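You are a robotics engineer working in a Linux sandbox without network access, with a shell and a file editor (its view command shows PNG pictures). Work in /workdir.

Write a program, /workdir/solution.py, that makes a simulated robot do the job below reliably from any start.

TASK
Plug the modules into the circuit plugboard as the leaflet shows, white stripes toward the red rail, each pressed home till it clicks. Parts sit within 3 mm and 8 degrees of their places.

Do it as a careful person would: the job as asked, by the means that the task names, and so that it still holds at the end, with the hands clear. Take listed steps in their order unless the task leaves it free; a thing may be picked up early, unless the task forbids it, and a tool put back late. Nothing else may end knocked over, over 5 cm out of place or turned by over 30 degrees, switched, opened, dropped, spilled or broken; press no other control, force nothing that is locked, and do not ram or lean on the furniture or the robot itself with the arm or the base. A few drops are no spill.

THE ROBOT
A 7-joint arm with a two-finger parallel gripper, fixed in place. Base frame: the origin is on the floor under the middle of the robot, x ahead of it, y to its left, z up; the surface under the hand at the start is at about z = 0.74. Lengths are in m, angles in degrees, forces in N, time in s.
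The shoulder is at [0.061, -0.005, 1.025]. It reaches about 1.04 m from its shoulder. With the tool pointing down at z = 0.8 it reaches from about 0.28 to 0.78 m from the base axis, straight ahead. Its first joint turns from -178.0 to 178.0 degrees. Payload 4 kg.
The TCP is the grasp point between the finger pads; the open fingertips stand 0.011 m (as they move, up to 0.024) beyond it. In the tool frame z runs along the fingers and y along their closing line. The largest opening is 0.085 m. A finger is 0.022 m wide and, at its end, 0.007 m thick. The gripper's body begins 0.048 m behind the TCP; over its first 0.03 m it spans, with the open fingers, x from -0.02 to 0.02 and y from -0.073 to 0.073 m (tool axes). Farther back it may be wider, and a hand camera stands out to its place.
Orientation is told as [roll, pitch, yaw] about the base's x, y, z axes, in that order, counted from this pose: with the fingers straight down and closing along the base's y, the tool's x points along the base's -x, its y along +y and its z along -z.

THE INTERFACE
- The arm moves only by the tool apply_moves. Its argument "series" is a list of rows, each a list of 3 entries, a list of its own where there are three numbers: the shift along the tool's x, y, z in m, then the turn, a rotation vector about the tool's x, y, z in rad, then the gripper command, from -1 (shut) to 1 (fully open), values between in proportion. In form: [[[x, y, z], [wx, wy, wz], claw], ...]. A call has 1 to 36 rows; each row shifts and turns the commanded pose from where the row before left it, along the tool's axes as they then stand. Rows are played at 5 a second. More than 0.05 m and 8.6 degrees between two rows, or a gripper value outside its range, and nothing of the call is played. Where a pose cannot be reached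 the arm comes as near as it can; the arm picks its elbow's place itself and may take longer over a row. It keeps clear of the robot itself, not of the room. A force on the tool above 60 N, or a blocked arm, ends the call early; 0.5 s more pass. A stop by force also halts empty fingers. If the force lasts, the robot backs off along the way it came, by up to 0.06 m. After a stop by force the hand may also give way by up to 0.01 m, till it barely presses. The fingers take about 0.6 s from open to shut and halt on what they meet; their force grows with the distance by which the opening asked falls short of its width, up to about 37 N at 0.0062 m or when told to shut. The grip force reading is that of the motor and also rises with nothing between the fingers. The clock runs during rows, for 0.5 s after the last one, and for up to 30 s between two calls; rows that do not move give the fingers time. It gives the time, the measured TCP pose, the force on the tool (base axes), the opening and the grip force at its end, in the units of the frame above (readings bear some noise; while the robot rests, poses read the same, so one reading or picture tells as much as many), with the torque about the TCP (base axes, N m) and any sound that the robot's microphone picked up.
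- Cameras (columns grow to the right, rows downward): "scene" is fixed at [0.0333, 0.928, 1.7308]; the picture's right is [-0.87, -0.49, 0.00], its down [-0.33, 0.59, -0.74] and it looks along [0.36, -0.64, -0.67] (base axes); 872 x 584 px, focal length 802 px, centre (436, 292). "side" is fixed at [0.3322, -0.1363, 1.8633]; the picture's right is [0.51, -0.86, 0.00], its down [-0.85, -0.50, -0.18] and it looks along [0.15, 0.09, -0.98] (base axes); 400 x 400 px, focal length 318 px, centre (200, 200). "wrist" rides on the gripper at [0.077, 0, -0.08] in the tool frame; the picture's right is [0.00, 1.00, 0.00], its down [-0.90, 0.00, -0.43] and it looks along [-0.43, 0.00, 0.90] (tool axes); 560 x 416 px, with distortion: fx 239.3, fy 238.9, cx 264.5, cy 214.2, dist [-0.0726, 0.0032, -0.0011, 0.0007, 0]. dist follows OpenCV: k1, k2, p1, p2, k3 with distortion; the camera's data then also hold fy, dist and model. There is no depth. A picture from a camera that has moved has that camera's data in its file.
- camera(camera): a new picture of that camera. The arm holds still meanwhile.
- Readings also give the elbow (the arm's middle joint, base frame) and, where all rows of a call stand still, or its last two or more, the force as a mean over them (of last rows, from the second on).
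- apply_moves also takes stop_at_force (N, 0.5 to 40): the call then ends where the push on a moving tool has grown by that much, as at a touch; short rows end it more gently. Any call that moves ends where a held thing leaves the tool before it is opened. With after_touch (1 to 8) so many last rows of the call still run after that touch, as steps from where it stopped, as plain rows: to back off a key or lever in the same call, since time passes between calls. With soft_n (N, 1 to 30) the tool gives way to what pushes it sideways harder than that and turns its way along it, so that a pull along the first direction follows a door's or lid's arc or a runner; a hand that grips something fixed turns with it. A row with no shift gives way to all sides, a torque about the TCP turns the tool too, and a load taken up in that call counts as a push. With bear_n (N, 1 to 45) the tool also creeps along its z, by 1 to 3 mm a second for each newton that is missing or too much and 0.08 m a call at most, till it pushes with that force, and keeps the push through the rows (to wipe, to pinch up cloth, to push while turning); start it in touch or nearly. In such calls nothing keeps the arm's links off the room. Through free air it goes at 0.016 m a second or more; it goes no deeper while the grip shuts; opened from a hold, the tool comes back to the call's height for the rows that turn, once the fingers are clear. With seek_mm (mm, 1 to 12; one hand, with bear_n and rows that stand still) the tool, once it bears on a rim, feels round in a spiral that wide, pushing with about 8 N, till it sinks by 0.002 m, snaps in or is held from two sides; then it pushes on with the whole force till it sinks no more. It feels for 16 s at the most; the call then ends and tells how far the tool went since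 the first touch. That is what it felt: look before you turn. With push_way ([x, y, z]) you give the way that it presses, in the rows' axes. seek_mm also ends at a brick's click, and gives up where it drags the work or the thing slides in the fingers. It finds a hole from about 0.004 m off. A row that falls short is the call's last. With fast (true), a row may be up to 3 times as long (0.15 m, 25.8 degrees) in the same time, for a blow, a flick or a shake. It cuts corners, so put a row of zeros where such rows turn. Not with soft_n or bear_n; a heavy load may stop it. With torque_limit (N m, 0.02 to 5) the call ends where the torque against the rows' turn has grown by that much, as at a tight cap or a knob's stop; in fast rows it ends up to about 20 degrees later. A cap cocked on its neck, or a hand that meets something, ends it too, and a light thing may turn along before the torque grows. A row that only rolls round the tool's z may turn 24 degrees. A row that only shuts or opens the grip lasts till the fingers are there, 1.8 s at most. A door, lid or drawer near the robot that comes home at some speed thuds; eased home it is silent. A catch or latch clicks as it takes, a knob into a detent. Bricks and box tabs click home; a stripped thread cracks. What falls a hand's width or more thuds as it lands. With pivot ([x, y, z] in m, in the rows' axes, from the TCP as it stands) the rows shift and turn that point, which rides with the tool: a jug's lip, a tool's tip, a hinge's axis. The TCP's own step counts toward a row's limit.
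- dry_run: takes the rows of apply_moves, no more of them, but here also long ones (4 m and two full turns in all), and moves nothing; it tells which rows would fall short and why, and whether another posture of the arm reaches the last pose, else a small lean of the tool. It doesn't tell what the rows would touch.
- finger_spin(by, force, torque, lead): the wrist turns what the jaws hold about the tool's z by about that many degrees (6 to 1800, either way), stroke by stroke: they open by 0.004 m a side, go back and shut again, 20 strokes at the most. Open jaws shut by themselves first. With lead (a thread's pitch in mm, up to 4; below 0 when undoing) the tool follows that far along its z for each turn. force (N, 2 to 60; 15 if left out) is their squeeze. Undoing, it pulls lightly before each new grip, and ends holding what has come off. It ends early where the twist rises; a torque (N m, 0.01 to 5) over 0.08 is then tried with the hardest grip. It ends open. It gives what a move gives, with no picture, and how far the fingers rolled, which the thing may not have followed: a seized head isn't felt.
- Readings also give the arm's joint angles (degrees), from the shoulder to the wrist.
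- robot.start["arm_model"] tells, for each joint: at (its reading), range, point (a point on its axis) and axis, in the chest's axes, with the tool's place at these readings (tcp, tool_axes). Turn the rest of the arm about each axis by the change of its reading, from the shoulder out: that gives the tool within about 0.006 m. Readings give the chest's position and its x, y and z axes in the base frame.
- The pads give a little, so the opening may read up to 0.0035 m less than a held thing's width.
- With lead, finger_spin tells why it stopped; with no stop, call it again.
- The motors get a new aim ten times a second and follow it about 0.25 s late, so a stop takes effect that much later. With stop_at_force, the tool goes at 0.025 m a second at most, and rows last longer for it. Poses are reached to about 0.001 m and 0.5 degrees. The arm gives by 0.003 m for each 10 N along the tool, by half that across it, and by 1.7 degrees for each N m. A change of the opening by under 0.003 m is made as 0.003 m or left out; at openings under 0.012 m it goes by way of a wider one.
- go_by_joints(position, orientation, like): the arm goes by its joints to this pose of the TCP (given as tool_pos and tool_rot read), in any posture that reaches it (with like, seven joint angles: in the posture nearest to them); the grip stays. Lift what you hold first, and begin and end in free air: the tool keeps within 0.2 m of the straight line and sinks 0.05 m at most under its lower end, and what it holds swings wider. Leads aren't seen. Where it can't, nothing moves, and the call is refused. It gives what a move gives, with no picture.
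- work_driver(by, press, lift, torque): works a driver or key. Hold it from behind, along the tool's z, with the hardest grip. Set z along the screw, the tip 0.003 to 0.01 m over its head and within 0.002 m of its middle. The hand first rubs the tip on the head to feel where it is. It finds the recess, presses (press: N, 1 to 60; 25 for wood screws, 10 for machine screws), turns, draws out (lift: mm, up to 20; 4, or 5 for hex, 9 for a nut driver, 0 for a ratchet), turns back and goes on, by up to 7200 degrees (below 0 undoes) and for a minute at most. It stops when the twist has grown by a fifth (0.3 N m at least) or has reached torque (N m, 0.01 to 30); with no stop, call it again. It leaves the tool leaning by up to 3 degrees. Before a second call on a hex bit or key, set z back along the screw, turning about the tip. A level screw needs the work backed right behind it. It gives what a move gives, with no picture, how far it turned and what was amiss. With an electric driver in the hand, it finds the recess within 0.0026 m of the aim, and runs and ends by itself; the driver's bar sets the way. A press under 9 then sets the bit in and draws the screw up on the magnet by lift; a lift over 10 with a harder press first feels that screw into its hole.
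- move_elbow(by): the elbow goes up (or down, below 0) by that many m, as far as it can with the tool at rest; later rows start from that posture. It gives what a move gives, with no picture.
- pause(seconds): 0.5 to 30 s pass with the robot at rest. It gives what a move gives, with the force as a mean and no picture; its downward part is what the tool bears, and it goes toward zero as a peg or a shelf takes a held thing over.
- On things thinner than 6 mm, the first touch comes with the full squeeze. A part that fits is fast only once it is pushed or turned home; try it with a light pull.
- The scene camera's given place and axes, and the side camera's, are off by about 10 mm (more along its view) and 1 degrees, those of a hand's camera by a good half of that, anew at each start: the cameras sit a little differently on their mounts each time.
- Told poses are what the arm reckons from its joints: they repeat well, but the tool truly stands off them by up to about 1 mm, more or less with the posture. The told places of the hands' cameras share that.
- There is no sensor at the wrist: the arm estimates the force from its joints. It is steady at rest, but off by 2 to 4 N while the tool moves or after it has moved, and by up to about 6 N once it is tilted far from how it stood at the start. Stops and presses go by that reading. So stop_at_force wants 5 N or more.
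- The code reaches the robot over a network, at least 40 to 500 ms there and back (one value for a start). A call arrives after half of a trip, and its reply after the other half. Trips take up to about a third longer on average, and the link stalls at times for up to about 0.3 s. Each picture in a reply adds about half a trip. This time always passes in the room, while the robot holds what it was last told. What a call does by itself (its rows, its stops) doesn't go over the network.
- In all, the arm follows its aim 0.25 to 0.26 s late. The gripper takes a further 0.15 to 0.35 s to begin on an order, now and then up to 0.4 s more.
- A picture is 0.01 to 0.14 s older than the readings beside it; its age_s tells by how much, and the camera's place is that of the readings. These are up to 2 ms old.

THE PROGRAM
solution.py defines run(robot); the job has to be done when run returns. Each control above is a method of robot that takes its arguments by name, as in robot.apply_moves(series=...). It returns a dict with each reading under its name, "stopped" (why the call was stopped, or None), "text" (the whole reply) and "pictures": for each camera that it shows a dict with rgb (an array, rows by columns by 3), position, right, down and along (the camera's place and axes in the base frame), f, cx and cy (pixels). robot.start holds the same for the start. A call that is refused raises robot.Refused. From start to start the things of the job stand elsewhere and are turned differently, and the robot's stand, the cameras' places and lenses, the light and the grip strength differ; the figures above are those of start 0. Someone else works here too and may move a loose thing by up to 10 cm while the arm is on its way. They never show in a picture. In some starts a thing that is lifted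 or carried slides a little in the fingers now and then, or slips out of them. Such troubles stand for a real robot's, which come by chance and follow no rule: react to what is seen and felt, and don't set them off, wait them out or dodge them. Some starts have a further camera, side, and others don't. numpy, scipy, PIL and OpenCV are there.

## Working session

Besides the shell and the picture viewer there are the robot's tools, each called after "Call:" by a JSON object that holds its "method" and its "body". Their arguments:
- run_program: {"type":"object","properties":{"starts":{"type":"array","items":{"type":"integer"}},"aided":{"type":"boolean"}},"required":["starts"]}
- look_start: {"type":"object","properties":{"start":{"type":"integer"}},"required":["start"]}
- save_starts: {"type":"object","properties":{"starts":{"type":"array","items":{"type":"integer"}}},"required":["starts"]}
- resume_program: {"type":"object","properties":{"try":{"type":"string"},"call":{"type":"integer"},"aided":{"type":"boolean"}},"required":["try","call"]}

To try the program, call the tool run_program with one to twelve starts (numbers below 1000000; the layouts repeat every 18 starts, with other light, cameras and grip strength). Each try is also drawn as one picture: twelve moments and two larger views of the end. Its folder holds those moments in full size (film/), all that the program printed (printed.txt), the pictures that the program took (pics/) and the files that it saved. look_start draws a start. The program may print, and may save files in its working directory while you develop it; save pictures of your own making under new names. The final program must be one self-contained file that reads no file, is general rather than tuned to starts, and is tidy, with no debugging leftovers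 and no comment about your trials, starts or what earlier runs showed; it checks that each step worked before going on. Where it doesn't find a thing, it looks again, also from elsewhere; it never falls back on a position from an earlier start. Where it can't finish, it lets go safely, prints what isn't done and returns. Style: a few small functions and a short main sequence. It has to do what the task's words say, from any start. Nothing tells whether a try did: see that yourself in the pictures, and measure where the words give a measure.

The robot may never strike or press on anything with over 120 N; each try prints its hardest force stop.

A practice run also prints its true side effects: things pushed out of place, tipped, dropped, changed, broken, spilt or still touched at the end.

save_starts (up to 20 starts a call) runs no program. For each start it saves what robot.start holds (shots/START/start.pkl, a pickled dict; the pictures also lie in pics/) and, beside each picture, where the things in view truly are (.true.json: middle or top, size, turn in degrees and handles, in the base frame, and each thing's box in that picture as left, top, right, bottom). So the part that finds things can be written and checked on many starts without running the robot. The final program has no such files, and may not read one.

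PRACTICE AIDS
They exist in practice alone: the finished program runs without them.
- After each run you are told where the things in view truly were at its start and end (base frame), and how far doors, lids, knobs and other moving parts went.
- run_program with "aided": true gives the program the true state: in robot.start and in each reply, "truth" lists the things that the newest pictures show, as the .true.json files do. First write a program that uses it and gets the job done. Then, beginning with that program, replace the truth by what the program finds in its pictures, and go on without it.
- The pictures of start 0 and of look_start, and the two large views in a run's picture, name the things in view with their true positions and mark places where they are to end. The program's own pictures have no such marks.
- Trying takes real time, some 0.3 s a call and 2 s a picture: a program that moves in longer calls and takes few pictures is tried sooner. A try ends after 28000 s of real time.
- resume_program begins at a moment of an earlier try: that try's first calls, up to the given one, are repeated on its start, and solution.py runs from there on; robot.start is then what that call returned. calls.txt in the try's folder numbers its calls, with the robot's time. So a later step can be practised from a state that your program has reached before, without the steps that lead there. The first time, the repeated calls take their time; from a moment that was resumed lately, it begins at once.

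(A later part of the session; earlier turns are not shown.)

Call:
{"method": "run_program", "body": {"starts": [110,118,122,108,109,111,112,113,114,115,119,120]}}

```text
start 110: the program ran to its end; ended at 1105 s after 701 calls; force stops 0; side effects: none; picture: runs/025_start110/film.png
truly, at the start (base frame, m): circuit plugboard middle [0.683, 0.024, 0.755], turned -95.0 degrees; fuse module middle [0.647, 0.287, 0.766], turned -91.0 degrees; link module middle [0.645, -0.3, 0.765], turned -90.0 degrees; link module middle [0.827, -0.264, 0.752], turned -4.0 degrees; blue resistor module middle [0.579, 0.354, 0.766], turned -91.0 degrees; red lamp module middle [0.635, 0.237, 0.76], turned -92.0 degrees; diode module middle [0.568, 0.47, 0.756], turned 100.0 degrees; beige resistor module middle [0.442, -0.42, 0.751], turned 169.0 degrees; yellow lamp module middle [0.577, 0.289, 0.769], turned -91.0 degrees; link module middle [0.655, -0.15, 0.759], turned 150.0 degrees; beige resistor module middle [0.65, 0.417, 0.766], turned 89.0 degrees; green lamp module middle [0.606, -0.415, 0.767], turned 58.0 degrees; diode module middle [0.575, -0.365, 0.766], turned -90.0 degrees; blue resistor module middle [0.489, -0.359, 0.751], turned 101.0 degrees; orange lamp module middle [0.678, 0.468, 0.76], turned 89.0 degrees; right module tray middle [0.665, -0.3, 0.75], turned -90.0 degrees
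truly, at the end (base frame, m): circuit plugboard middle [0.683, 0.024, 0.755], turned -95.0 degrees; fuse module middle [0.751, 0.135, 0.775], turned -95.0 degrees; link module middle [0.693, 0.139, 0.774], turned -95.0 degrees; link module middle [0.746, 0.077, 0.774], turned -95.0 degrees; blue resistor module middle [0.688, 0.082, 0.775], turned 85.0 degrees; red lamp module middle [0.63, 0.086, 0.778], turned -95.0 degrees; diode module middle [0.731, -0.097, 0.775], turned -95.0 degrees; beige resistor module middle [0.678, -0.034, 0.775], turned -95.0 degrees; yellow lamp module middle [0.626, 0.029, 0.778], turned -95.0 degrees; link module middle [0.736, -0.039, 0.774], turned 85.0 degrees; beige resistor module middle [0.683, 0.024, 0.775], turned -95.0 degrees; green lamp module middle [0.621, -0.029, 0.778], turned -95.0 degrees; diode module middle [0.741, 0.019, 0.775], turned -95.0 degrees; blue resistor module middle [0.674, -0.092, 0.775], turned -95.0 degrees; orange lamp module middle [0.615, -0.087, 0.778], turned -95.0 degrees
Step 11: no link is to be seen.
All modules are plugged in and sit home.

start 118: the program ran to its end; ended at 930 s after 669 calls; force stops 1, the hardest at 62 N; side effects: none; picture: runs/025_start118/film.png
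truly, at the start (base frame, m): circuit plugboard middle [0.599, 0.077, 0.755], turned -89.0 degrees; fuse module middle [0.597, 0.508, 0.764], turned 73.0 degrees; link module middle [0.584, -0.136, 0.76], turned 90.0 degrees; link module middle [0.665, -0.185, 0.765], turned -90.0 degrees; blue resistor module middle [0.534, 0.393, 0.766], turned -90.0 degrees; red lamp module middle [0.543, 0.25, 0.756], turned -87.0 degrees; diode module middle [0.534, 0.458, 0.766], turned -90.0 degrees; beige resistor module middle [0.496, -0.108, 0.752], turned 71.0 degrees; yellow lamp module middle [0.534, 0.328, 0.769], turned -90.0 degrees; link module middle [0.566, -0.365, 0.76], turned 90.0 degrees; beige resistor module middle [0.666, 0.511, 0.76], turned -90.0 degrees; green lamp module middle [0.625, -0.368, 0.76], turned -90.0 degrees; diode module middle [0.525, -0.315, 0.766], turned -90.0 degrees; blue resistor module middle [0.525, -0.25, 0.766], turned -90.0 degrees; orange lamp module middle [0.604, 0.393, 0.769], turned -90.0 degrees; right module tray middle [0.615, -0.25, 0.75], turned -90.0 degrees
truly, at the end (base frame, m): circuit plugboard middle [0.599, 0.077, 0.755], turned -89.0 degrees; fuse module middle [0.656, 0.194, 0.775], turned -89.0 degrees; link module middle [0.657, 0.136, 0.774], turned 91.0 degrees; link module middle [0.598, 0.193, 0.774], turned -89.0 degrees; blue resistor module middle [0.6, -0.039, 0.775], turned -89.0 degrees; red lamp module middle [0.54, 0.134, 0.778], turned -89.0 degrees; diode module middle [0.658, -0.038, 0.775], turned -89.0 degrees; beige resistor module middle [0.6, 0.019, 0.775], turned -89.0 degrees; yellow lamp module middle [0.541, 0.076, 0.778], turned -89.0 degrees; link module middle [0.658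, 0.02, 0.774], turned -89.0 degrees; beige resistor module middle [0.599, 0.077, 0.775], turned -89.0 degrees; green lamp module middle [0.541, 0.018, 0.779], turned -89.0 degrees; diode module middle [0.657, 0.078, 0.775], turned -89.0 degrees; blue resistor module middle [0.598, 0.135, 0.775], turned -89.0 degrees; orange lamp module middle [0.542, -0.04, 0.778], turned -89.0 degrees; left module tray middle [0.624, 0.393, 0.75], turned -90.0 degrees
All modules are plugged in and sit home.

start 122: the program ran to its end; ended at 1087 s after 705 calls; force stops 0; side effects: none; picture: runs/025_start122/film.png
truly, at the start (base frame, m): circuit plugboard middle [0.606, -0.006, 0.755], turned -10.0 degrees; fuse module middle [0.595, 0.275, 0.766], turned -90.0 degrees; link module middle [0.577, -0.19, 0.764], turned 18.0 degrees; link module middle [0.665, -0.235, 0.765], turned -90.0 degrees; blue resistor module middle [0.525, 0.34, 0.766], turned -90.0 degrees; red lamp module middle [0.571, 0.226, 0.768], turned 170.0 degrees; diode module middle [0.408, 0.44, 0.751], turned 81.0 degrees; beige resistor module middle [0.396, -0.368, 0.751], turned -114.0 degrees; yellow lamp module middle [0.525, 0.275, 0.769], turned -90.0 degrees; link module middle [0.595, -0.235, 0.765], turned -90.0 degrees; beige resistor module middle [0.684, 0.525, 0.758], turned -43.0 degrees; green lamp module middle [0.675, -0.45, 0.752], turned -123.0 degrees; diode module middle [0.525, -0.365, 0.766], turned -90.0 degrees; blue resistor module middle [0.525, -0.3, 0.766], turned -90.0 degrees; orange lamp module middle [0.595, 0.34, 0.769], turned -90.0 degrees; left module tray middle [0.615, 0.34, 0.75], turned -90.0 degrees
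truly, at the end (base frame, m): circuit plugboard middle [0.603, -0.006, 0.755], turned -9.0 degrees; fuse module middle [0.498, 0.07, 0.775], turned 171.0 degrees; link module middle [0.67, 0.042, 0.774], turned -9.0 degrees; link module middle [0.488, 0.013, 0.774], turned 171.0 degrees; blue resistor module middle [0.546, 0.003, 0.775], turned -9.0 degrees; red lamp module middle [0.536, -0.054, 0.778], turned -9.0 degrees; diode module middle [0.727, 0.033, 0.775], turned -9.0 degrees; beige resistor module middle [0.603, -0.006, 0.775], turned -9.0 degrees; yellow lamp module middle [0.593, -0.063, 0.779], turned -9.0 degrees; link module middle [0.555, 0.061, 0.774], turned -9.0 degrees; beige resistor module middle [0.66, -0.015, 0.775], turned -9.0 degrees; green lamp module middle [0.651, -0.072, 0.778], turned -9.0 degrees; diode module middle [0.612, 0.051, 0.775], turned -9.0 degrees; blue resistor module middle [0.717, -0.024, 0.775], turned 171.0 degrees; orange lamp module middle [0.708, -0.082, 0.778], turned -9.0 degrees; right module tray middle [0.615, -0.3, 0.75], turned -90.0 degrees
Step 7: the beige resistor isn't under the fingers.
All modules are plugged in and sit home.

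start 108: the program ran to its end; ended at 996 s after 688 calls; force stops 1, the hardest at 60 N; side effects: none; picture: runs/025_start108/film.png
truly, at the start (base frame, m): circuit plugboard middle [0.622, -0.017, 0.755], turned -88.0 degrees; fuse module middle [0.595, 0.225, 0.766], turned -90.0 degrees; link module middle [0.595, -0.35, 0.765], turned -90.0 degrees; link module middle [0.568, -0.205, 0.759], turned 172.0 degrees; blue resistor module middle [0.476, 0.393, 0.764], turned 174.0 degrees; red lamp module middle [0.778, 0.239, 0.755], turned 0.0 degrees; diode module middle [0.525, 0.355, 0.766], turned -90.0 degrees; beige resistor module middle [0.514, -0.212, 0.752], turned 85.0 degrees; yellow lamp module middle [0.525, 0.225, 0.769], turned -90.0 degrees; link module middle [0.605, -0.471, 0.756], turned -96.0 degrees; beige resistor module middle [0.668, 0.406, 0.764], turned 112.0 degrees; green lamp module middle [0.595, -0.415, 0.769], turned 90.0 degrees; diode module middle [0.525, -0.415, 0.766], turned -90.0 degrees; blue resistor module middle [0.525, -0.35, 0.766], turned -90.0 degrees; orange lamp module middle [0.631, 0.483, 0.751], turned 48.0 degrees; left module tray middle [0.615, 0.29, 0.75], turned -90.0 degrees
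truly, at the end (base frame, m): circuit plugboard middle [0.622, -0.018, 0.755], turned -88.0 degrees; fuse module middle [0.677, 0.1, 0.775], turned -88.0 degrees; link module middle [0.619, 0.098, 0.774], turned -88.0 degrees; link module middle [0.678, 0.042, 0.774], turned 92.0 degrees; blue resistor module middle [0.625, -0.134, 0.775], turned -88.0 degrees; red lamp module middle [0.562, 0.039, 0.778], turned -88.0 degrees; diode module middle [0.683, -0.132, 0.775], turned -88.0 degrees; beige resistor module middle [0.624, -0.076, 0.775], turned -88.0 degrees; yellow lamp module middle [0.564, -0.019, 0.778], turned -88.0 degrees; link module middle [0.682, -0.074, 0.774], turned -88.0 degrees; beige resistor module middle [0.622, -0.018, 0.775], turned 92.0 degrees; green lamp module middle [0.565, -0.077, 0.778], turned -88.0 degrees; diode module middle [0.68, -0.016, 0.775], turned -88.0 degrees; blue resistor module middle [0.62, 0.04, 0.775], turned -88.0 degrees; orange lamp module middle [0.567, -0.135, 0.778], turned -88.0 degrees; left module tray middle [0.614, 0.288, 0.75], turned -90.0 degrees
Step 11: no grip leads to the slot.
All modules are plugged in and sit home.

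start 109: the program ran to its end; ended at 970 s after 620 calls; force stops 0; side effects: none; picture: runs/025_start109/film.png
truly, at the start (base frame, m): circuit plugboard middle [0.615, -0.04, 0.755], turned -91.0 degrees; fuse module middle [0.785, 0.188, 0.758], turned -1.0 degrees; link module middle [0.776, -0.306, 0.76], turned 180.0 degrees; link module middle [0.665, -0.285, 0.765], turned -90.0 degrees; blue resistor module middle [0.497, 0.399, 0.765], turned -10.0 degrees; red lamp module middle [0.665, 0.225, 0.769], turned -90.0 degrees; diode module middle [0.525, 0.355, 0.766], turned -90.0 degrees; beige resistor module middle [0.376, -0.216, 0.751], turned -176.0 degrees; yellow lamp module middle [0.525, 0.225, 0.769], turned -90.0 degrees; link module middle [0.595, -0.285, 0.765], turned -90.0 degrees; beige resistor module middle [0.669, 0.413, 0.762], turned -90.0 degrees; green lamp module middle [0.577, -0.49, 0.752], turned -88.0 degrees; diode module middle [0.525, -0.415, 0.766], turned -90.0 degrees; blue resistor module middle [0.525, -0.35, 0.766], turned -90.0 degrees; orange lamp module middle [0.595, 0.29, 0.769], turned -90.0 degrees; left module tray middle [0.615, 0.29, 0.75], turned -90.0 degrees
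truly, at the end (base frame, m): circuit plugboard middle [0.614, -0.041, 0.755], turned -91.0 degrees; fuse module middle [0.674, 0.074, 0.775], turned -91.0 degrees; link module middle [0.671, -0.1, 0.774], turned 89.0 degrees; link module middle [0.616, 0.075, 0.774], turned -91.0 degrees; blue resistor module middle [0.612, -0.157, 0.775], turned -91.0 degrees; red lamp module middle [0.557, 0.018, 0.778], turned -91.0 degrees; diode module middle [0.672, -0.042, 0.775], turned -91.0 degrees; beige resistor module middle [0.613, -0.099, 0.775], turned -91.0 degrees; yellow lamp module middle [0.556, -0.04, 0.778], turned -91.0 degrees; link module middle [0.673, 0.016, 0.774], turned -91.0 degrees; beige resistor module middle [0.614, -0.041, 0.775], turned -91.0 degrees; green lamp module middle [0.555, -0.098, 0.778], turned -91.0 degrees; diode module middle [0.67, -0.158, 0.775], turned -91.0 degrees; blue resistor module middle [0.615, 0.017, 0.775], turned -91.0 degrees; orange lamp module middle [0.554, -0.156, 0.778], turned -91.0 degrees; left module tray middle [0.615, 0.29, 0.75], turned -90.0 degrees
Step 10: no beige resistor is to be seen.
All modules are plugged in and sit home.

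start 111: the program ran to its end; ended at 849 s after 573 calls; force stops 0; side effects: none; picture: runs/025_start111/film.png
truly, at the start (base frame, m): circuit plugboard middle [0.678, 0.011, 0.755], turned -95.0 degrees; fuse module middle [0.652, 0.26, 0.766], turned -91.0 degrees; link module middle [0.645, -0.3, 0.765], turned -90.0 degrees; link module middle [0.715, -0.235, 0.765], turned -90.0 degrees; blue resistor module middle [0.582, 0.325, 0.766], turned -91.0 degrees; red lamp module middle [0.722, 0.259, 0.769], turned -91.0 degrees; diode module middle [0.551, 0.448, 0.762], turned 89.0 degrees; beige resistor module middle [0.457, -0.17, 0.751], turned 65.0 degrees; yellow lamp module middle [0.582, 0.26, 0.769], turned -91.0 degrees; link module middle [0.843, -0.254, 0.758], turned 180.0 degrees; beige resistor module middle [0.698, 0.491, 0.758], turned -111.0 degrees; green lamp module middle [0.658, -0.419, 0.761], turned 90.0 degrees; diode module middle [0.575, -0.365, 0.766], turned -90.0 degrees; blue resistor module middle [0.575, -0.3, 0.766], turned -90.0 degrees; orange lamp module middle [0.652, 0.325, 0.769], turned -91.0 degrees
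truly, at the end (base frame, m): circuit plugboard middle [0.678, 0.011, 0.755], turned -94.0 degrees; fuse module middle [0.745, 0.122, 0.775], turned -94.0 degrees; link module middle [0.741, 0.065, 0.774], turned -94.0 degrees; link module middle [0.687, 0.127, 0.774], turned -94.0 degrees; blue resistor module middle [0.669, -0.104, 0.775], turned 86.0 degrees; red lamp module middle [0.625, 0.074, 0.778], turned -94.0 degrees; diode module middle [0.727, -0.109, 0.775], turned -94.0 degrees; beige resistor module middle [0.678, 0.011, 0.775], turned -94.0 degrees; yellow lamp module middle [0.621, 0.016, 0.778], turned -94.0 degrees; link module middle [0.732, -0.051, 0.774], turned -94.0 degrees; beige resistor module middle [0.674, -0.047, 0.775], turned -94.0 degrees; green lamp module middle [0.616, -0.042, 0.778], turned -94.0 degrees; diode module middle [0.736, 0.007, 0.775], turned -94.0 degrees; blue resistor module middle [0.683, 0.069, 0.775], turned -94.0 degrees; orange lamp module middle [0.612, -0.1, 0.778], turned -94.0 degrees; left module tray middle [0.673, 0.324, 0.75], turned -91.0 degrees
All modules are plugged in and sit home.

start 112: the program ran to its end; ended at 812 s after 605 calls; force stops 0; side effects: none; picture: runs/025_start112/film.png
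truly, at the start (base frame, m): circuit plugboard middle [0.684, 0.025, 0.755], turned -88.0 degrees; fuse module middle [0.645, 0.275, 0.766], turned -90.0 degrees; link module middle [0.645, -0.3, 0.765], turned -90.0 degrees; link module middle [0.641, -0.158, 0.758], turned -90.0 degrees; blue resistor module middle [0.575, 0.34, 0.766], turned -90.0 degrees; red lamp module middle [0.715, 0.275, 0.769], turned -90.0 degrees; diode module middle [0.597, 0.457, 0.756], turned 100.0 degrees; beige resistor module middle [0.505, -0.164, 0.752], turned 97.0 degrees; yellow lamp module middle [0.575, 0.275, 0.769], turned -90.0 degrees; link module middle [0.645, -0.235, 0.765], turned -90.0 degrees; beige resistor module middle [0.681, 0.456, 0.764], turned -79.0 degrees; green lamp module middle [0.689, -0.416, 0.76], turned -90.0 degrees; diode module middle [0.575, -0.365, 0.766], turned -90.0 degrees; blue resistor module middle [0.575, -0.3, 0.766], turned -90.0 degrees; orange lamp module middle [0.804, 0.301, 0.768], turned 114.0 degrees; right module tray middle [0.665, -0.3, 0.75], turned -90.0 degrees
truly, at the end (base frame, m): circuit plugboard middle [0.684, 0.025, 0.755], turned -88.0 degrees; fuse module middle [0.738, 0.144, 0.775], turned -88.0 degrees; link module middle [0.74, 0.086, 0.774], turned -88.0 degrees; link module middle [0.744, -0.03, 0.774], turned -88.0 degrees; blue resistor module middle [0.688, -0.091, 0.775], turned 92.0 degrees; red lamp module middle [0.624, 0.081, 0.778], turned -88.0 degrees; diode module middle [0.747, -0.088, 0.775], turned -88.0 degrees; beige resistor module middle [0.686, -0.033, 0.775], turned -88.0 degrees; yellow lamp module middle [0.626, 0.023, 0.778], turned -88.0 degrees; link module middle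 [0.68, 0.141, 0.774], turned -88.0 degrees; beige resistor module middle [0.684, 0.025, 0.776], turned 92.0 degrees; green lamp module middle [0.628, -0.035, 0.778], turned -88.0 degrees; diode module middle [0.742, 0.028, 0.775], turned -88.0 degrees; blue resistor module middle [0.682, 0.083, 0.775], turned 92.0 degrees; orange lamp module middle [0.631, -0.093, 0.778], turned -88.0 degrees; left module tray middle [0.664, 0.34, 0.75], turned -90.0 degrees
All modules are plugged in and sit home.

start 113: the program ran to its end; ended at 969 s after 670 calls; force stops 0; side effects: none; picture: runs/025_start113/film.png
truly, at the start (base frame, m): circuit plugboard middle [0.615, 0.02, 0.755], turned -90.0 degrees; fuse module middle [0.595, 0.275, 0.766], turned -90.0 degrees; link module middle [0.595, -0.3, 0.765], turned -90.0 degrees; link module middle [0.665, -0.235, 0.765], turned -90.0 degrees; blue resistor module middle [0.525, 0.34, 0.766], turned -90.0 degrees; red lamp module middle [0.665, 0.275, 0.769], turned -90.0 degrees; diode module middle [0.525, 0.405, 0.766], turned -90.0 degrees; beige resistor module middle [0.493, -0.191, 0.757], turned -76.0 degrees; yellow lamp module middle [0.525, 0.275, 0.769], turned -90.0 degrees; link module middle [0.581, -0.162, 0.752], turned 98.0 degrees; beige resistor module middle [0.781, 0.3, 0.758], turned 177.0 degrees; green lamp module middle [0.664, -0.453, 0.751], turned 16.0 degrees; diode module middle [0.525, -0.365, 0.766], turned -90.0 degrees; blue resistor module middle [0.525, -0.3, 0.766], turned -90.0 degrees; orange lamp module middle [0.546, 0.196, 0.757], turned -28.0 degrees; right module tray middle [0.615, -0.3, 0.75], turned -90.0 degrees
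truly, at the end (base frame, m): circuit plugboard middle [0.615, 0.02, 0.755], turned -90.0 degrees; fuse module middle [0.673, 0.136, 0.775], turned -90.0 degrees; link module middle [0.673, 0.078, 0.774], turned 90.0 degrees; link module middle [0.615, 0.136, 0.774], turned -90.0 degrees; blue resistor module middle [0.615, -0.096, 0.775], turned -90.0 degrees; red lamp module middle [0.557, 0.078, 0.778], turned -90.0 degrees; diode module middle [0.673, -0.096, 0.775], turned -90.0 degrees; beige resistor module middle [0.615, 0.02, 0.775], turned 90.0 degrees; yellow lamp module middle [0.557, 0.02, 0.778], turned -90.0 degrees; link module middle [0.673, -0.038, 0.774], turned -90.0 degrees; beige resistor module middle [0.615, -0.038, 0.775], turned -90.0 degrees; green lamp module middle [0.557, -0.038, 0.778], turned -90.0 degrees; diode module middle [0.673, 0.02, 0.775], turned -90.0 degrees; blue resistor module middle [0.615, 0.078, 0.775], turned -90.0 degrees; orange lamp module middle [0.557, -0.096, 0.778], turned -90.0 degrees; left module tray middle [0.615, 0.34, 0.75], turned -90.0 degrees
truly, parts that move: sandwich press switch turns from -7 (shut) to 7 (open) degrees: -7 at the start, -7 to -7 on the way, -7 at the end
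Step 9: the green lamp isn't under the fingers.
All modules are plugged in and sit home.

start 114: the program ran to its end; ended at 1023 s after 674 calls; force stops 0; side effects: none; picture: runs/025_start114/film.png
truly, at the start (base frame, m): circuit plugboard middle [0.626, 0.011, 0.755], turned -91.0 degrees; fuse module middle [0.595, 0.275, 0.766], turned -90.0 degrees; link module middle [0.595, -0.3, 0.765], turned -90.0 degrees; link module middle [0.778, -0.225, 0.759], turned -180.0 degrees; blue resistor module middle [0.519, 0.458, 0.756], turned -157.0 degrees; red lamp module middle [0.582, 0.194, 0.752], turned -91.0 degrees; diode module middle [0.403, 0.447, 0.751], turned -156.0 degrees; beige resistor module middle [0.475, -0.133, 0.758], turned 111.0 degrees; yellow lamp module middle [0.525, 0.275, 0.769], turned -90.0 degrees; link module middle [0.595, -0.235, 0.765], turned -90.0 degrees; beige resistor module middle [0.599, 0.463, 0.762], turned -89.0 degrees; green lamp module middle [0.629, -0.411, 0.768], turned 170.0 degrees; diode module middle [0.525, -0.365, 0.766], turned -90.0 degrees; blue resistor module middle [0.525, -0.3, 0.766], turned -90.0 degrees; orange lamp module middle [0.595, 0.34, 0.769], turned -90.0 degrees; right module tray middle [0.615, -0.3, 0.75], turned -90.0 degrees
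truly, at the end (base frame, m): circuit plugboard middle [0.622, 0.009, 0.755], turned -92.0 degrees; fuse module middle [0.684, 0.123, 0.775], turned -92.0 degrees; link module middle [0.626, 0.125, 0.774], turned 88.0 degrees; link module middle [0.678, -0.051, 0.774], turned -92.0 degrees; blue resistor module middle [0.618, -0.107, 0.775], turned -92.0 degrees; red lamp module middle [0.566, 0.069, 0.778], turned -92.0 degrees; diode module middle [0.676, -0.109, 0.775], turned -92.0 degrees; beige resistor module middle [0.62, -0.049, 0.775], turned 88.0 degrees; yellow lamp module middle [0.564, 0.011, 0.778], turned -92.0 degrees; link module middle [0.682, 0.065, 0.774], turned -92.0 degrees; beige resistor module middle [0.622, 0.009, 0.775], turned -92.0 degrees; green lamp module middle [0.562, -0.047, 0.778], turned -92.0 degrees; diode module middle [0.68, 0.007, 0.775], turned -92.0 degrees; blue resistor module middle [0.624, 0.067, 0.775], turned 88.0 degrees; orange lamp module middle [0.56, -0.105, 0.778], turned -92.0 degrees; left module tray middle [0.615, 0.34, 0.75], turned -90.0 degrees
Step 11: the move ended early: stopped in row 15: the held thing left the tool.
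All modules are plugged in and sit home.

start 115: the program ran to its end; ended at 955 s after 662 calls; force stops 0; side effects: none; picture: runs/025_start115/film.png
truly, at the start (base frame, m): circuit plugboard middle [0.601, 0.068, 0.755], turned -91.0 degrees; fuse module middle [0.595, 0.325, 0.766], turned -90.0 degrees; link module middle [0.765, -0.185, 0.762], turned -180.0 degrees; link module middle [0.665, -0.185, 0.765], turned -90.0 degrees; blue resistor module middle [0.525, 0.39, 0.766], turned -90.0 degrees; red lamp module middle [0.785, 0.304, 0.757], turned -15.0 degrees; diode module middle [0.471, 0.499, 0.764], turned 160.0 degrees; beige resistor module middle [0.525, -0.185, 0.766], turned 90.0 degrees; yellow lamp module middle [0.525, 0.325, 0.769], turned -90.0 degrees; link module middle [0.552, -0.135, 0.76], turned 90.0 degrees; beige resistor module middle [0.624, 0.502, 0.757], turned 88.0 degrees; green lamp module middle [0.587, -0.417, 0.76], turned -38.0 degrees; diode module middle [0.525, -0.315, 0.766], turned -90.0 degrees; blue resistor module middle [0.525, -0.25, 0.766], turned -90.0 degrees; orange lamp module middle [0.595, 0.39, 0.769], turned -90.0 degrees; left module tray middle [0.615, 0.39, 0.75], turned -90.0 degrees
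truly, at the end (base frame, m): circuit plugboard middle [0.6, 0.066, 0.755], turned -92.0 degrees; fuse module middle [0.661, 0.181, 0.775], turned 88.0 degrees; link module middle [0.656, 0.007, 0.774], turned 88.0 degrees; link module middle [0.603, 0.182, 0.774], turned -92.0 degrees; blue resistor module middle [0.596, -0.05, 0.775], turned -92.0 degrees; red lamp module middle [0.544, 0.126, 0.778], turned -92.0 degrees; diode module middle [0.658, 0.065, 0.775], turned -92.0 degrees; beige resistor module middle [0.6, 0.066, 0.775], turned 88.0 degrees; yellow lamp module middle [0.542, 0.068, 0.778], turned -92.0 degrees; link module middle [0.66, 0.123, 0.774], turned 88.0 degrees; beige resistor module middle [0.598, 0.008, 0.775], turned 88.0 degrees; green lamp module middle [0.54, 0.01, 0.778], turned -92.0 degrees; diode module middle [0.654, -0.051, 0.775], turned -92.0 degrees; blue resistor module middle [0.602, 0.124, 0.775], turned 88.0 degrees; orange lamp module middle [0.538, -0.048, 0.778], turned -92.0 degrees; left module tray middle [0.615, 0.39, 0.75], turned -90.0 degrees
All modules are plugged in and sit home.

start 119: the program ran to its end; ended at 939 s after 654 calls; force stops 0; side effects: none; picture: runs/025_start119/film.png
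truly, at the start (base frame, m): circuit plugboard middle [0.609, 0.105, 0.755], turned -179.0 degrees; fuse module middle [0.595, 0.325, 0.766], turned -90.0 degrees; link module middle [0.595, -0.25, 0.765], turned -90.0 degrees; link module middle [0.665, -0.185, 0.765], turned -90.0 degrees; blue resistor module middle [0.491, 0.499, 0.764], turned 106.0 degrees; red lamp module middle [0.755, 0.36, 0.768], turned 67.0 degrees; diode module middle [0.525, 0.455, 0.766], turned -90.0 degrees; beige resistor module middle [0.494, -0.126, 0.762], turned -91.0 degrees; yellow lamp module middle [0.525, 0.325, 0.769], turned -90.0 degrees; link module middle [0.612, -0.367, 0.76], turned -90.0 degrees; beige resistor module middle [0.645, 0.527, 0.76], turned 90.0 degrees; green lamp module middle [0.581, -0.095, 0.751], turned -63.0 degrees; diode module middle [0.525, -0.315, 0.766], turned -90.0 degrees; blue resistor module middle [0.525, -0.25, 0.766], turned -90.0 degrees; orange lamp module middle [0.595, 0.39, 0.769], turned -90.0 degrees; right module tray middle [0.615, -0.25, 0.75], turned -90.0 degrees
truly, at the end (base frame, m): circuit plugboard middle [0.608, 0.103, 0.755], turned -178.0 degrees; fuse module middle [0.726, 0.049, 0.775], turned -178.0 degrees; link module middle [0.668, 0.047, 0.774], turned 2.0 degrees; link module middle [0.724, 0.106, 0.774], turned 2.0 degrees; blue resistor module middle [0.492, 0.1, 0.775], turned 2.0 degrees; red lamp module middle [0.664, 0.163, 0.778], turned -178.0 degrees; diode module middle [0.61, 0.045, 0.775], turned -178.0 degrees; beige resistor module middle [0.608, 0.104, 0.775], turned 2.0 degrees; yellow lamp module middle [0.606, 0.161, 0.778], turned -178.0 degrees; link module middle [0.552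, 0.044, 0.774], turned 2.0 degrees; beige resistor module middle [0.55, 0.101, 0.775], turned -178.0 degrees; green lamp module middle [0.548, 0.16, 0.778], turned -178.0 degrees; diode module middle [0.494, 0.042, 0.775], turned -178.0 degrees; blue resistor module middle [0.666, 0.105, 0.775], turned -178.0 degrees; orange lamp module middle [0.49, 0.158, 0.778], turned -178.0 degrees; right module tray middle [0.613, -0.251, 0.75], turned -90.0 degrees
truly, parts that move: sandwich press switch turns from -7 (shut) to 7 (open) degrees: -7 at the start, -7 to -7 on the way, -7 at the end
All modules are plugged in and sit home.

start 120: the program ran to its end; ended at 1113 s after 757 calls; force stops 0; side effects: none; picture: runs/025_start120/film.png
truly, at the start (base frame, m): circuit plugboard middle [0.596, 0.186, 0.755], turned -176.0 degrees; fuse module middle [0.595, 0.425, 0.766], turned -90.0 degrees; link module middle [0.743, -0.04, 0.757], turned 84.0 degrees; link module middle [0.56, -0.032, 0.756], turned 93.0 degrees; blue resistor module middle [0.433, 0.597, 0.751], turned 158.0 degrees; red lamp module middle [0.665, 0.425, 0.769], turned -90.0 degrees; diode module middle [0.525, 0.555, 0.766], turned -90.0 degrees; beige resistor module middle [0.51, -0.268, 0.756], turned 120.0 degrees; yellow lamp module middle [0.504, 0.597, 0.767], turned -92.0 degrees; link module middle [0.595, -0.085, 0.765], turned -90.0 degrees; beige resistor module middle [0.61, 0.692, 0.758], turned 14.0 degrees; green lamp module middle [0.626, -0.33, 0.751], turned 90.0 degrees; diode module middle [0.525, -0.215, 0.766], turned -90.0 degrees; blue resistor module middle [0.525, -0.15, 0.766], turned -90.0 degrees; orange lamp module middle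 [0.582, 0.378, 0.767], turned 80.0 degrees; sandwich press switch middle [0.52, -0.559, 0.928], turned to -7.0 degrees (shut -7.0, open 7.0)
truly, at the end (base frame, m): circuit plugboard middle [0.594, 0.184, 0.755], turned -176.0 degrees; fuse module middle [0.714, 0.135, 0.775], turned 4.0 degrees; link module middle [0.656, 0.13, 0.774], turned -176.0 degrees; link module middle [0.541, 0.122, 0.775], turned 4.0 degrees; blue resistor module middle [0.479, 0.175, 0.775], turned 4.0 degrees; red lamp module middle [0.648, 0.246, 0.779], turned -176.0 degrees; diode module middle [0.598, 0.126, 0.775], turned -176.0 degrees; beige resistor module middle [0.594, 0.184, 0.775], turned -176.0 degrees; yellow lamp module middle [0.59, 0.242, 0.778], turned -176.0 degrees; link module middle [0.71, 0.192, 0.774], turned -176.0 degrees; beige resistor module middle [0.536, 0.179, 0.775], turned -176.0 degrees; green lamp module middle [0.532, 0.238, 0.778], turned -176.0 degrees; diode module middle [0.483, 0.118, 0.775], turned -176.0 degrees; blue resistor module middle [0.652, 0.188, 0.775], turned -176.0 degrees; orange lamp module middle [0.474, 0.233, 0.778], turned -176.0 degrees; right module tray middle [0.614, -0.149, 0.75], turned -90.0 degrees
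truly, parts that move: sandwich press switch turns from -7 (shut) to 7 (open) degrees: -7 at the start, -7 to -7 on the way, -7 at the end
Step 14: the move ended early: stopped in row 7: the held thing left the tool.
All modules are plugged in and sit home.
```

```bash
cd /workdir && ls runs/025_start110 runs/025_start110/film && python3 summ.py runs/025_start110 runs/025_start108 runs/025_start109 runs/025_start120 runs/025_start114
```

```text
runs/025_start110:
calls.txt
events.pkl
film
film.png
log.txt
pics
printed.txt
solution.py

runs/025_start110/film:
00_0s.png
01_38s.png
02_98s.png
03_133s.png
04_186s.png
05_265s.png
06_376s.png
07_522s.png
08_721s.png
09_846s.png
10_991s.png
11_1105s.png
## runs/025_start110
  survey calls 0-45 pics 1-15 cpu 132.1 board [0.6829 0.024  0.7704] -94.6 boxes 21 holes 8 modules 13/14
1.link c45 t50: m102 T22 >slot h snap m91
2.fuse c71 t120: m91 T22 >slot h snap m71
3.red c97 t154: m92 T38f7.6 >table90 m101 T38L41 >slotL50 h(-2,3,8°) snap m103
4.blue c141 t220: m98 T22 >slot h snap m100
5.link c167 t268: m65 T38L36 >table122 m54 T38L41 >slotL50 h(-0,3,8°) snap m78
6.yellow c211 t342: m95 T22 >slot h snap m109
7.beige c237 t379: m87 T22 >slot h snap m85
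8.diode c263 t424: m106 T22 >slot h snap m99
9.green c289 t465: m110 T38 >slot h snap m98
10.beige c315 t508: m89 T38L31 >slotL60 h NOSNAP h m91(n3)(z4.5) PRESS+snap m83
  survey calls 359-389 pics 86-95 cpu 50.2 board [0.6824 0.024  0.7704] -94.7 boxes 21 holes 14 modules 4/4
11.link c389 t618: m36(n4) T22 >table90 m69 T22L40(ev24) >trayL50 h h m92 T22 >slot h snap m73
12.orange c459 t766: m91 T38f8.5L17 >table90 m88 T38L49 >slotL40 h snap m88
13.blue c503 t836: m89 T38 >table90 m94 T38L30 >slotL60 h snap m102
14.diode c547 t905: m89 T38 >table90 m96 T38L50(ev7) >slotL40 h h h m107 T22 >slot h snap m103
14.diode c614 t1022: m112
13.blue c620 t1028: m106
12.orange c626 t1033: m90
11.link c632 t1038: m93
10.beige c638 t1043: m86
9.green c644 t1050: m102
8.diode c650 t1054: m105
7.beige c656 t1060: m81
6.yellow c662 t1066: m102
5.link c668 t1071: m67
4.blue c674 t1076: m94
3.red c680 t1083: m111
2.fuse c686 t1087: m57
1.link c692 t1092: m79
  end 701 calls 172 pics 1104.5 s, cpu 259
## runs/025_start108
  survey calls 0-45 pics 1-15 cpu 48.3 board [ 0.6216 -0.0177  0.7702] -88.3 boxes 21 holes 7 modules 14/14
1.link c45 t42: m82 T22 >slot h snap m68
2.fuse c71 t107: m103 T22 >slot h snap m74
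3.red c97 t144: m99 T38L24 >table122 m87 T38L39 >slotL50 h(-1,6,12°) NOSNAP h h NOSNAP h m93 T38L50 >slotL40 h NOSNAP h m108(z5.6) PRESS+snap m96
4.blue c185 t304: m92 T22 >slot h snap m97
5.link c211 t348: m70 T22L40(ev14) >slotL20 h h NOSNAP h m81 T22 >slot h(-3,4,3°) snap m76
6.yellow c261 t418: m86 T22 >slot h snap m89
7.beige c287 t454: m88 T22 >slot h snap m81(n3)
8.diode c316 t496: m110 T22 >slot h snap m97
9.green c342 t529: m97 T22 >slot h snap m96
10.beige c368 t576: m82 T38L36 >slotL60 h NOSNAP h(-6,-1,1°) h(4,3,1°) snap m88(n3)
11.link c405 t630: m60 T38L41 >slotL50 h(-1,1,10°)
    SETBACK in put call 420 pic 102: no grip leads to the slot []
  survey calls 426-456 pics 103-112 cpu 17.7 board [ 0.621  -0.0183  0.7702] -88.3 boxes 21 holes 12 modules 4/4
11.link c456 t688: m62 T38 >table90 m65 T38L40 >slotL50 h snap m77
12.orange c500 t765: m83 T38L18 >table90L20 m84 T38L29 >slotL60 h snap m90
13.blue c544 t836: m98 T38 >slot h snap m78
14.diode c570 t872: m110 T22 >slot h snap m106
14.diode c596 t909: m109
13.blue c602 t913: m84
12.orange c608 t918: m89
11.link c614 t922: m87
10.beige c620 t927: m82(n3)
9.green c630 t943: m106
8.diode c637 t955: m92
7.beige c643 t958: m81
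6.yellow c649 t963: m79
5.link c655 t967: m53
4.blue c661 t972: m92
3.red c667 t977: m89
2.fuse c673 t981: m67
1.link c679 t985: m74
  end 688 calls 171 pics 996.2 s, cpu 135
## runs/025_start109
  survey calls 0-45 pics 1-15 cpu 60.4 board [ 0.6157 -0.0405  0.7703] -91.2 boxes 21 holes 6 modules 13/14
1.link c45 t50: m98 T22 >slot h snap m87
2.fuse c71 t120: m54(n3) T42f8.7 >table122L43 m77 T38L30 >slotL60 h snap m51
3.red c118 t212: m98 T22 >slot h snap m103
4.blue c144 t249: m99 T22 >slot h snap m91
5.link c170 t292: m94 T22 >slot h snap m71
6.yellow c196 t332: m99 T22 >slot h snap m106
7.beige c222 t373: m77 T38 >table90 m89 T38L40(ev39) >slotL50 h(0,3,7°) snap m97
8.diode c266 t455: m117 T22 >slot h snap m104
9.green c292 t492: m73 T38 >table90 m93 T38L30 >slotL60 h snap m97
  survey calls 337-367 pics 80-89 cpu 85.1 board [ 0.6141 -0.0414  0.7703] -90.9 boxes 21 holes 12 modules 5/5
10.beige c367 t593: m88 T38 >table90 m85 T38L30 >slotL60 h snap m99
11.link c411 t698: m88 T40f5.6L37 >table122L17 m80 T38L31 >slotL60 h snap m81
12.orange c455 t771: m87 T22 >slot h snap m82
13.blue c481 t812: m106 T22 >slot h(-2,6,2°) snap m97
14.diode c507 t852: m104 T22 >slot h snap m95
14.diode c533 t888: m114
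13.blue c539 t893: m93
12.orange c545 t898: m89
11.link c551 t903: m90
10.beige c557 t908: m92
9.green c563 t914: m108
8.diode c569 t919: m109
7.beige c575 t925: m81
6.yellow c581 t930: m103
5.link c587 t935: m78
4.blue c593 t941: m93
3.red c599 t948: m113
2.fuse c605 t952: m83
1.link c611 t958: m96
  end 620 calls 153 pics 969.9 s, cpu 203
## runs/025_start120
  survey calls 0-45 pics 1-15 cpu 49.3 board [0.5945 0.1866 0.7691] -175.6 boxes 21 holes 8 modules 14/14
1.link c45 t44: m87 T22 >slot h snap m85
2.fuse c71 t105: m79 T22 >slot h snap m59
3.red c97 t139: m92 T22 >slot h(-2,6,0°) NOSNAP h m109(z4.5) PRESS+snap m104
4.blue c138 t214: m91 T22 >slot h(-3,0,2°) NOSNAP h m100(z5.1) PRESS+snap m80
5.link c179 t292: m64 T38 >trayL60 h(-1,3,6°) NOSNAP h m93 T22 >slot h snap m80
6.yellow c226 t362: m98 T38 >slot h(0,0,4°) NOSNAP h h NOSNAP h m91(z6.0) PRESS+snap m95
7.beige c273 t448: m72 T38 >table90 m87 T38L30 >trayL60 h h m74(n3) T22 >slot h snap m83(n3)
8.diode c344 t555: m102 T22 >slot h snap m93
9.green c370 t596: m94 T38 >table90 m97 T38L29 >trayL60 h h m88 T22 >slot h snap m105
10.beige c436 t710: m77 T38L52 >table122L28 m87 T38L60 >slotL30 h snap m88
11.link c480 t776: m88 T38(ev36) >table90 m87 T38L61 >slotL30 h snap m99
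12.orange c524 t849: m98 T22 >slot h snap m102
13.blue c550 t884: m101 T38L51 >slotL40 h(-2,4,4°) m87 T38L60 >slotL30 h snap m95
14.diode c597 t960: m102 T22 >slot
    SETBACK in put call 611 pic 140: the move ended early: stopped in row 7: the held thing left the tool []
  survey calls 614-644 pics 141-150 cpu 7.8 board [0.5943 0.184  0.7691] -175.8 boxes 21 holes 13 modules 1/1
14.diode c644 t1002: m108 T38L50 >slotL40 h snap m92
14.diode c670 t1050: m99
13.blue c676 t1054: m101
12.orange c682 t1058: m97
11.link c688 t1062: m78
10.beige c694 t1065: m74
9.green c700 t1071: m105
8.diode c706 t1074: m103
7.beige c712 t1078: m69
6.yellow c718 t1083: m101
5.link c724 t1086: m83
4.blue c730 t1090: m57
3.red c736 t1095: m107
2.fuse c742 t1099: m51
1.link c748 t1103: m76
  end 757 calls 184 pics 1112.5 s, cpu 139
## runs/025_start114
  survey calls 0-45 pics 1-15 cpu 138.8 board [0.6261 0.0105 0.7699] -91.3 boxes 21 holes 7 modules 14/14
1.link c45 t44: m91 T22 >slot h snap m74
2.fuse c71 t121: m90 T22 >slot h snap m43
3.red c97 t154: m102 T38 >table90 m92 T38L30 >slotL60 h snap m98
4.blue c141 t219: m96 T22 >slot h snap m87
5.link c167 t261: m94 T22 >slot h snap m79
6.yellow c193 t298: m100 T22 >slot h(-1,5,1°) NOSNAP h h snap m81
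7.beige c228 t365: m94 T38 >table90 m94 T38L30 >slotL60 h NOSNAP h h snap m93
8.diode c280 t456: m113 T22 >slot h snap m100
9.green c306 t490: m104 T22 >slot h(-2,2,4°) snap m95
10.beige c332 t536: m86 T30f12.3 >table122L38 m89 T38L30 >slotL60 h snap m96
11.link c378 t619: m79 T38L31(ev39) >table122L48
    SETBACK in put call 392 pic 91: the move ended early: stopped in row 15: the held thing left the tool []
  survey calls 395-425 pics 92-101 cpu 15.5 board [0.6226 0.01   0.7699] -91.5 boxes 21 holes 12 modules 4/4
11.link c425 t673: m83 T38L26 >table122 m87 T38L30 >slotL60 h NOSNAP h h NOSNAP h(0,-1,5°) m90(z4.6) PRESS+snap m74
12.orange c491 t802: m87 T22 >slot h snap m101
13.blue c517 t840: m80 T38L30 >slotL60 h snap m101
14.diode c543 t888: m86 T38 >table90 m96 T38L40 >slotL50 h snap m107
14.diode c587 t956: m95
13.blue c593 t960: m96
12.orange c599 t964: m96
11.link c605 t968: m69
10.beige c611 t972: m89
9.green c617 t977: m105
8.diode c623 t981: m112
7.beige c629 t985: m91
6.yellow c635 t990: m103
5.link c641 t994: m70
4.blue c647 t998: m94
3.red c653 t1003: m107
2.fuse c659 t1007: m49
1.link c665 t1011: m81
  end 674 calls 164 pics 1022.6 s, cpu 220
```

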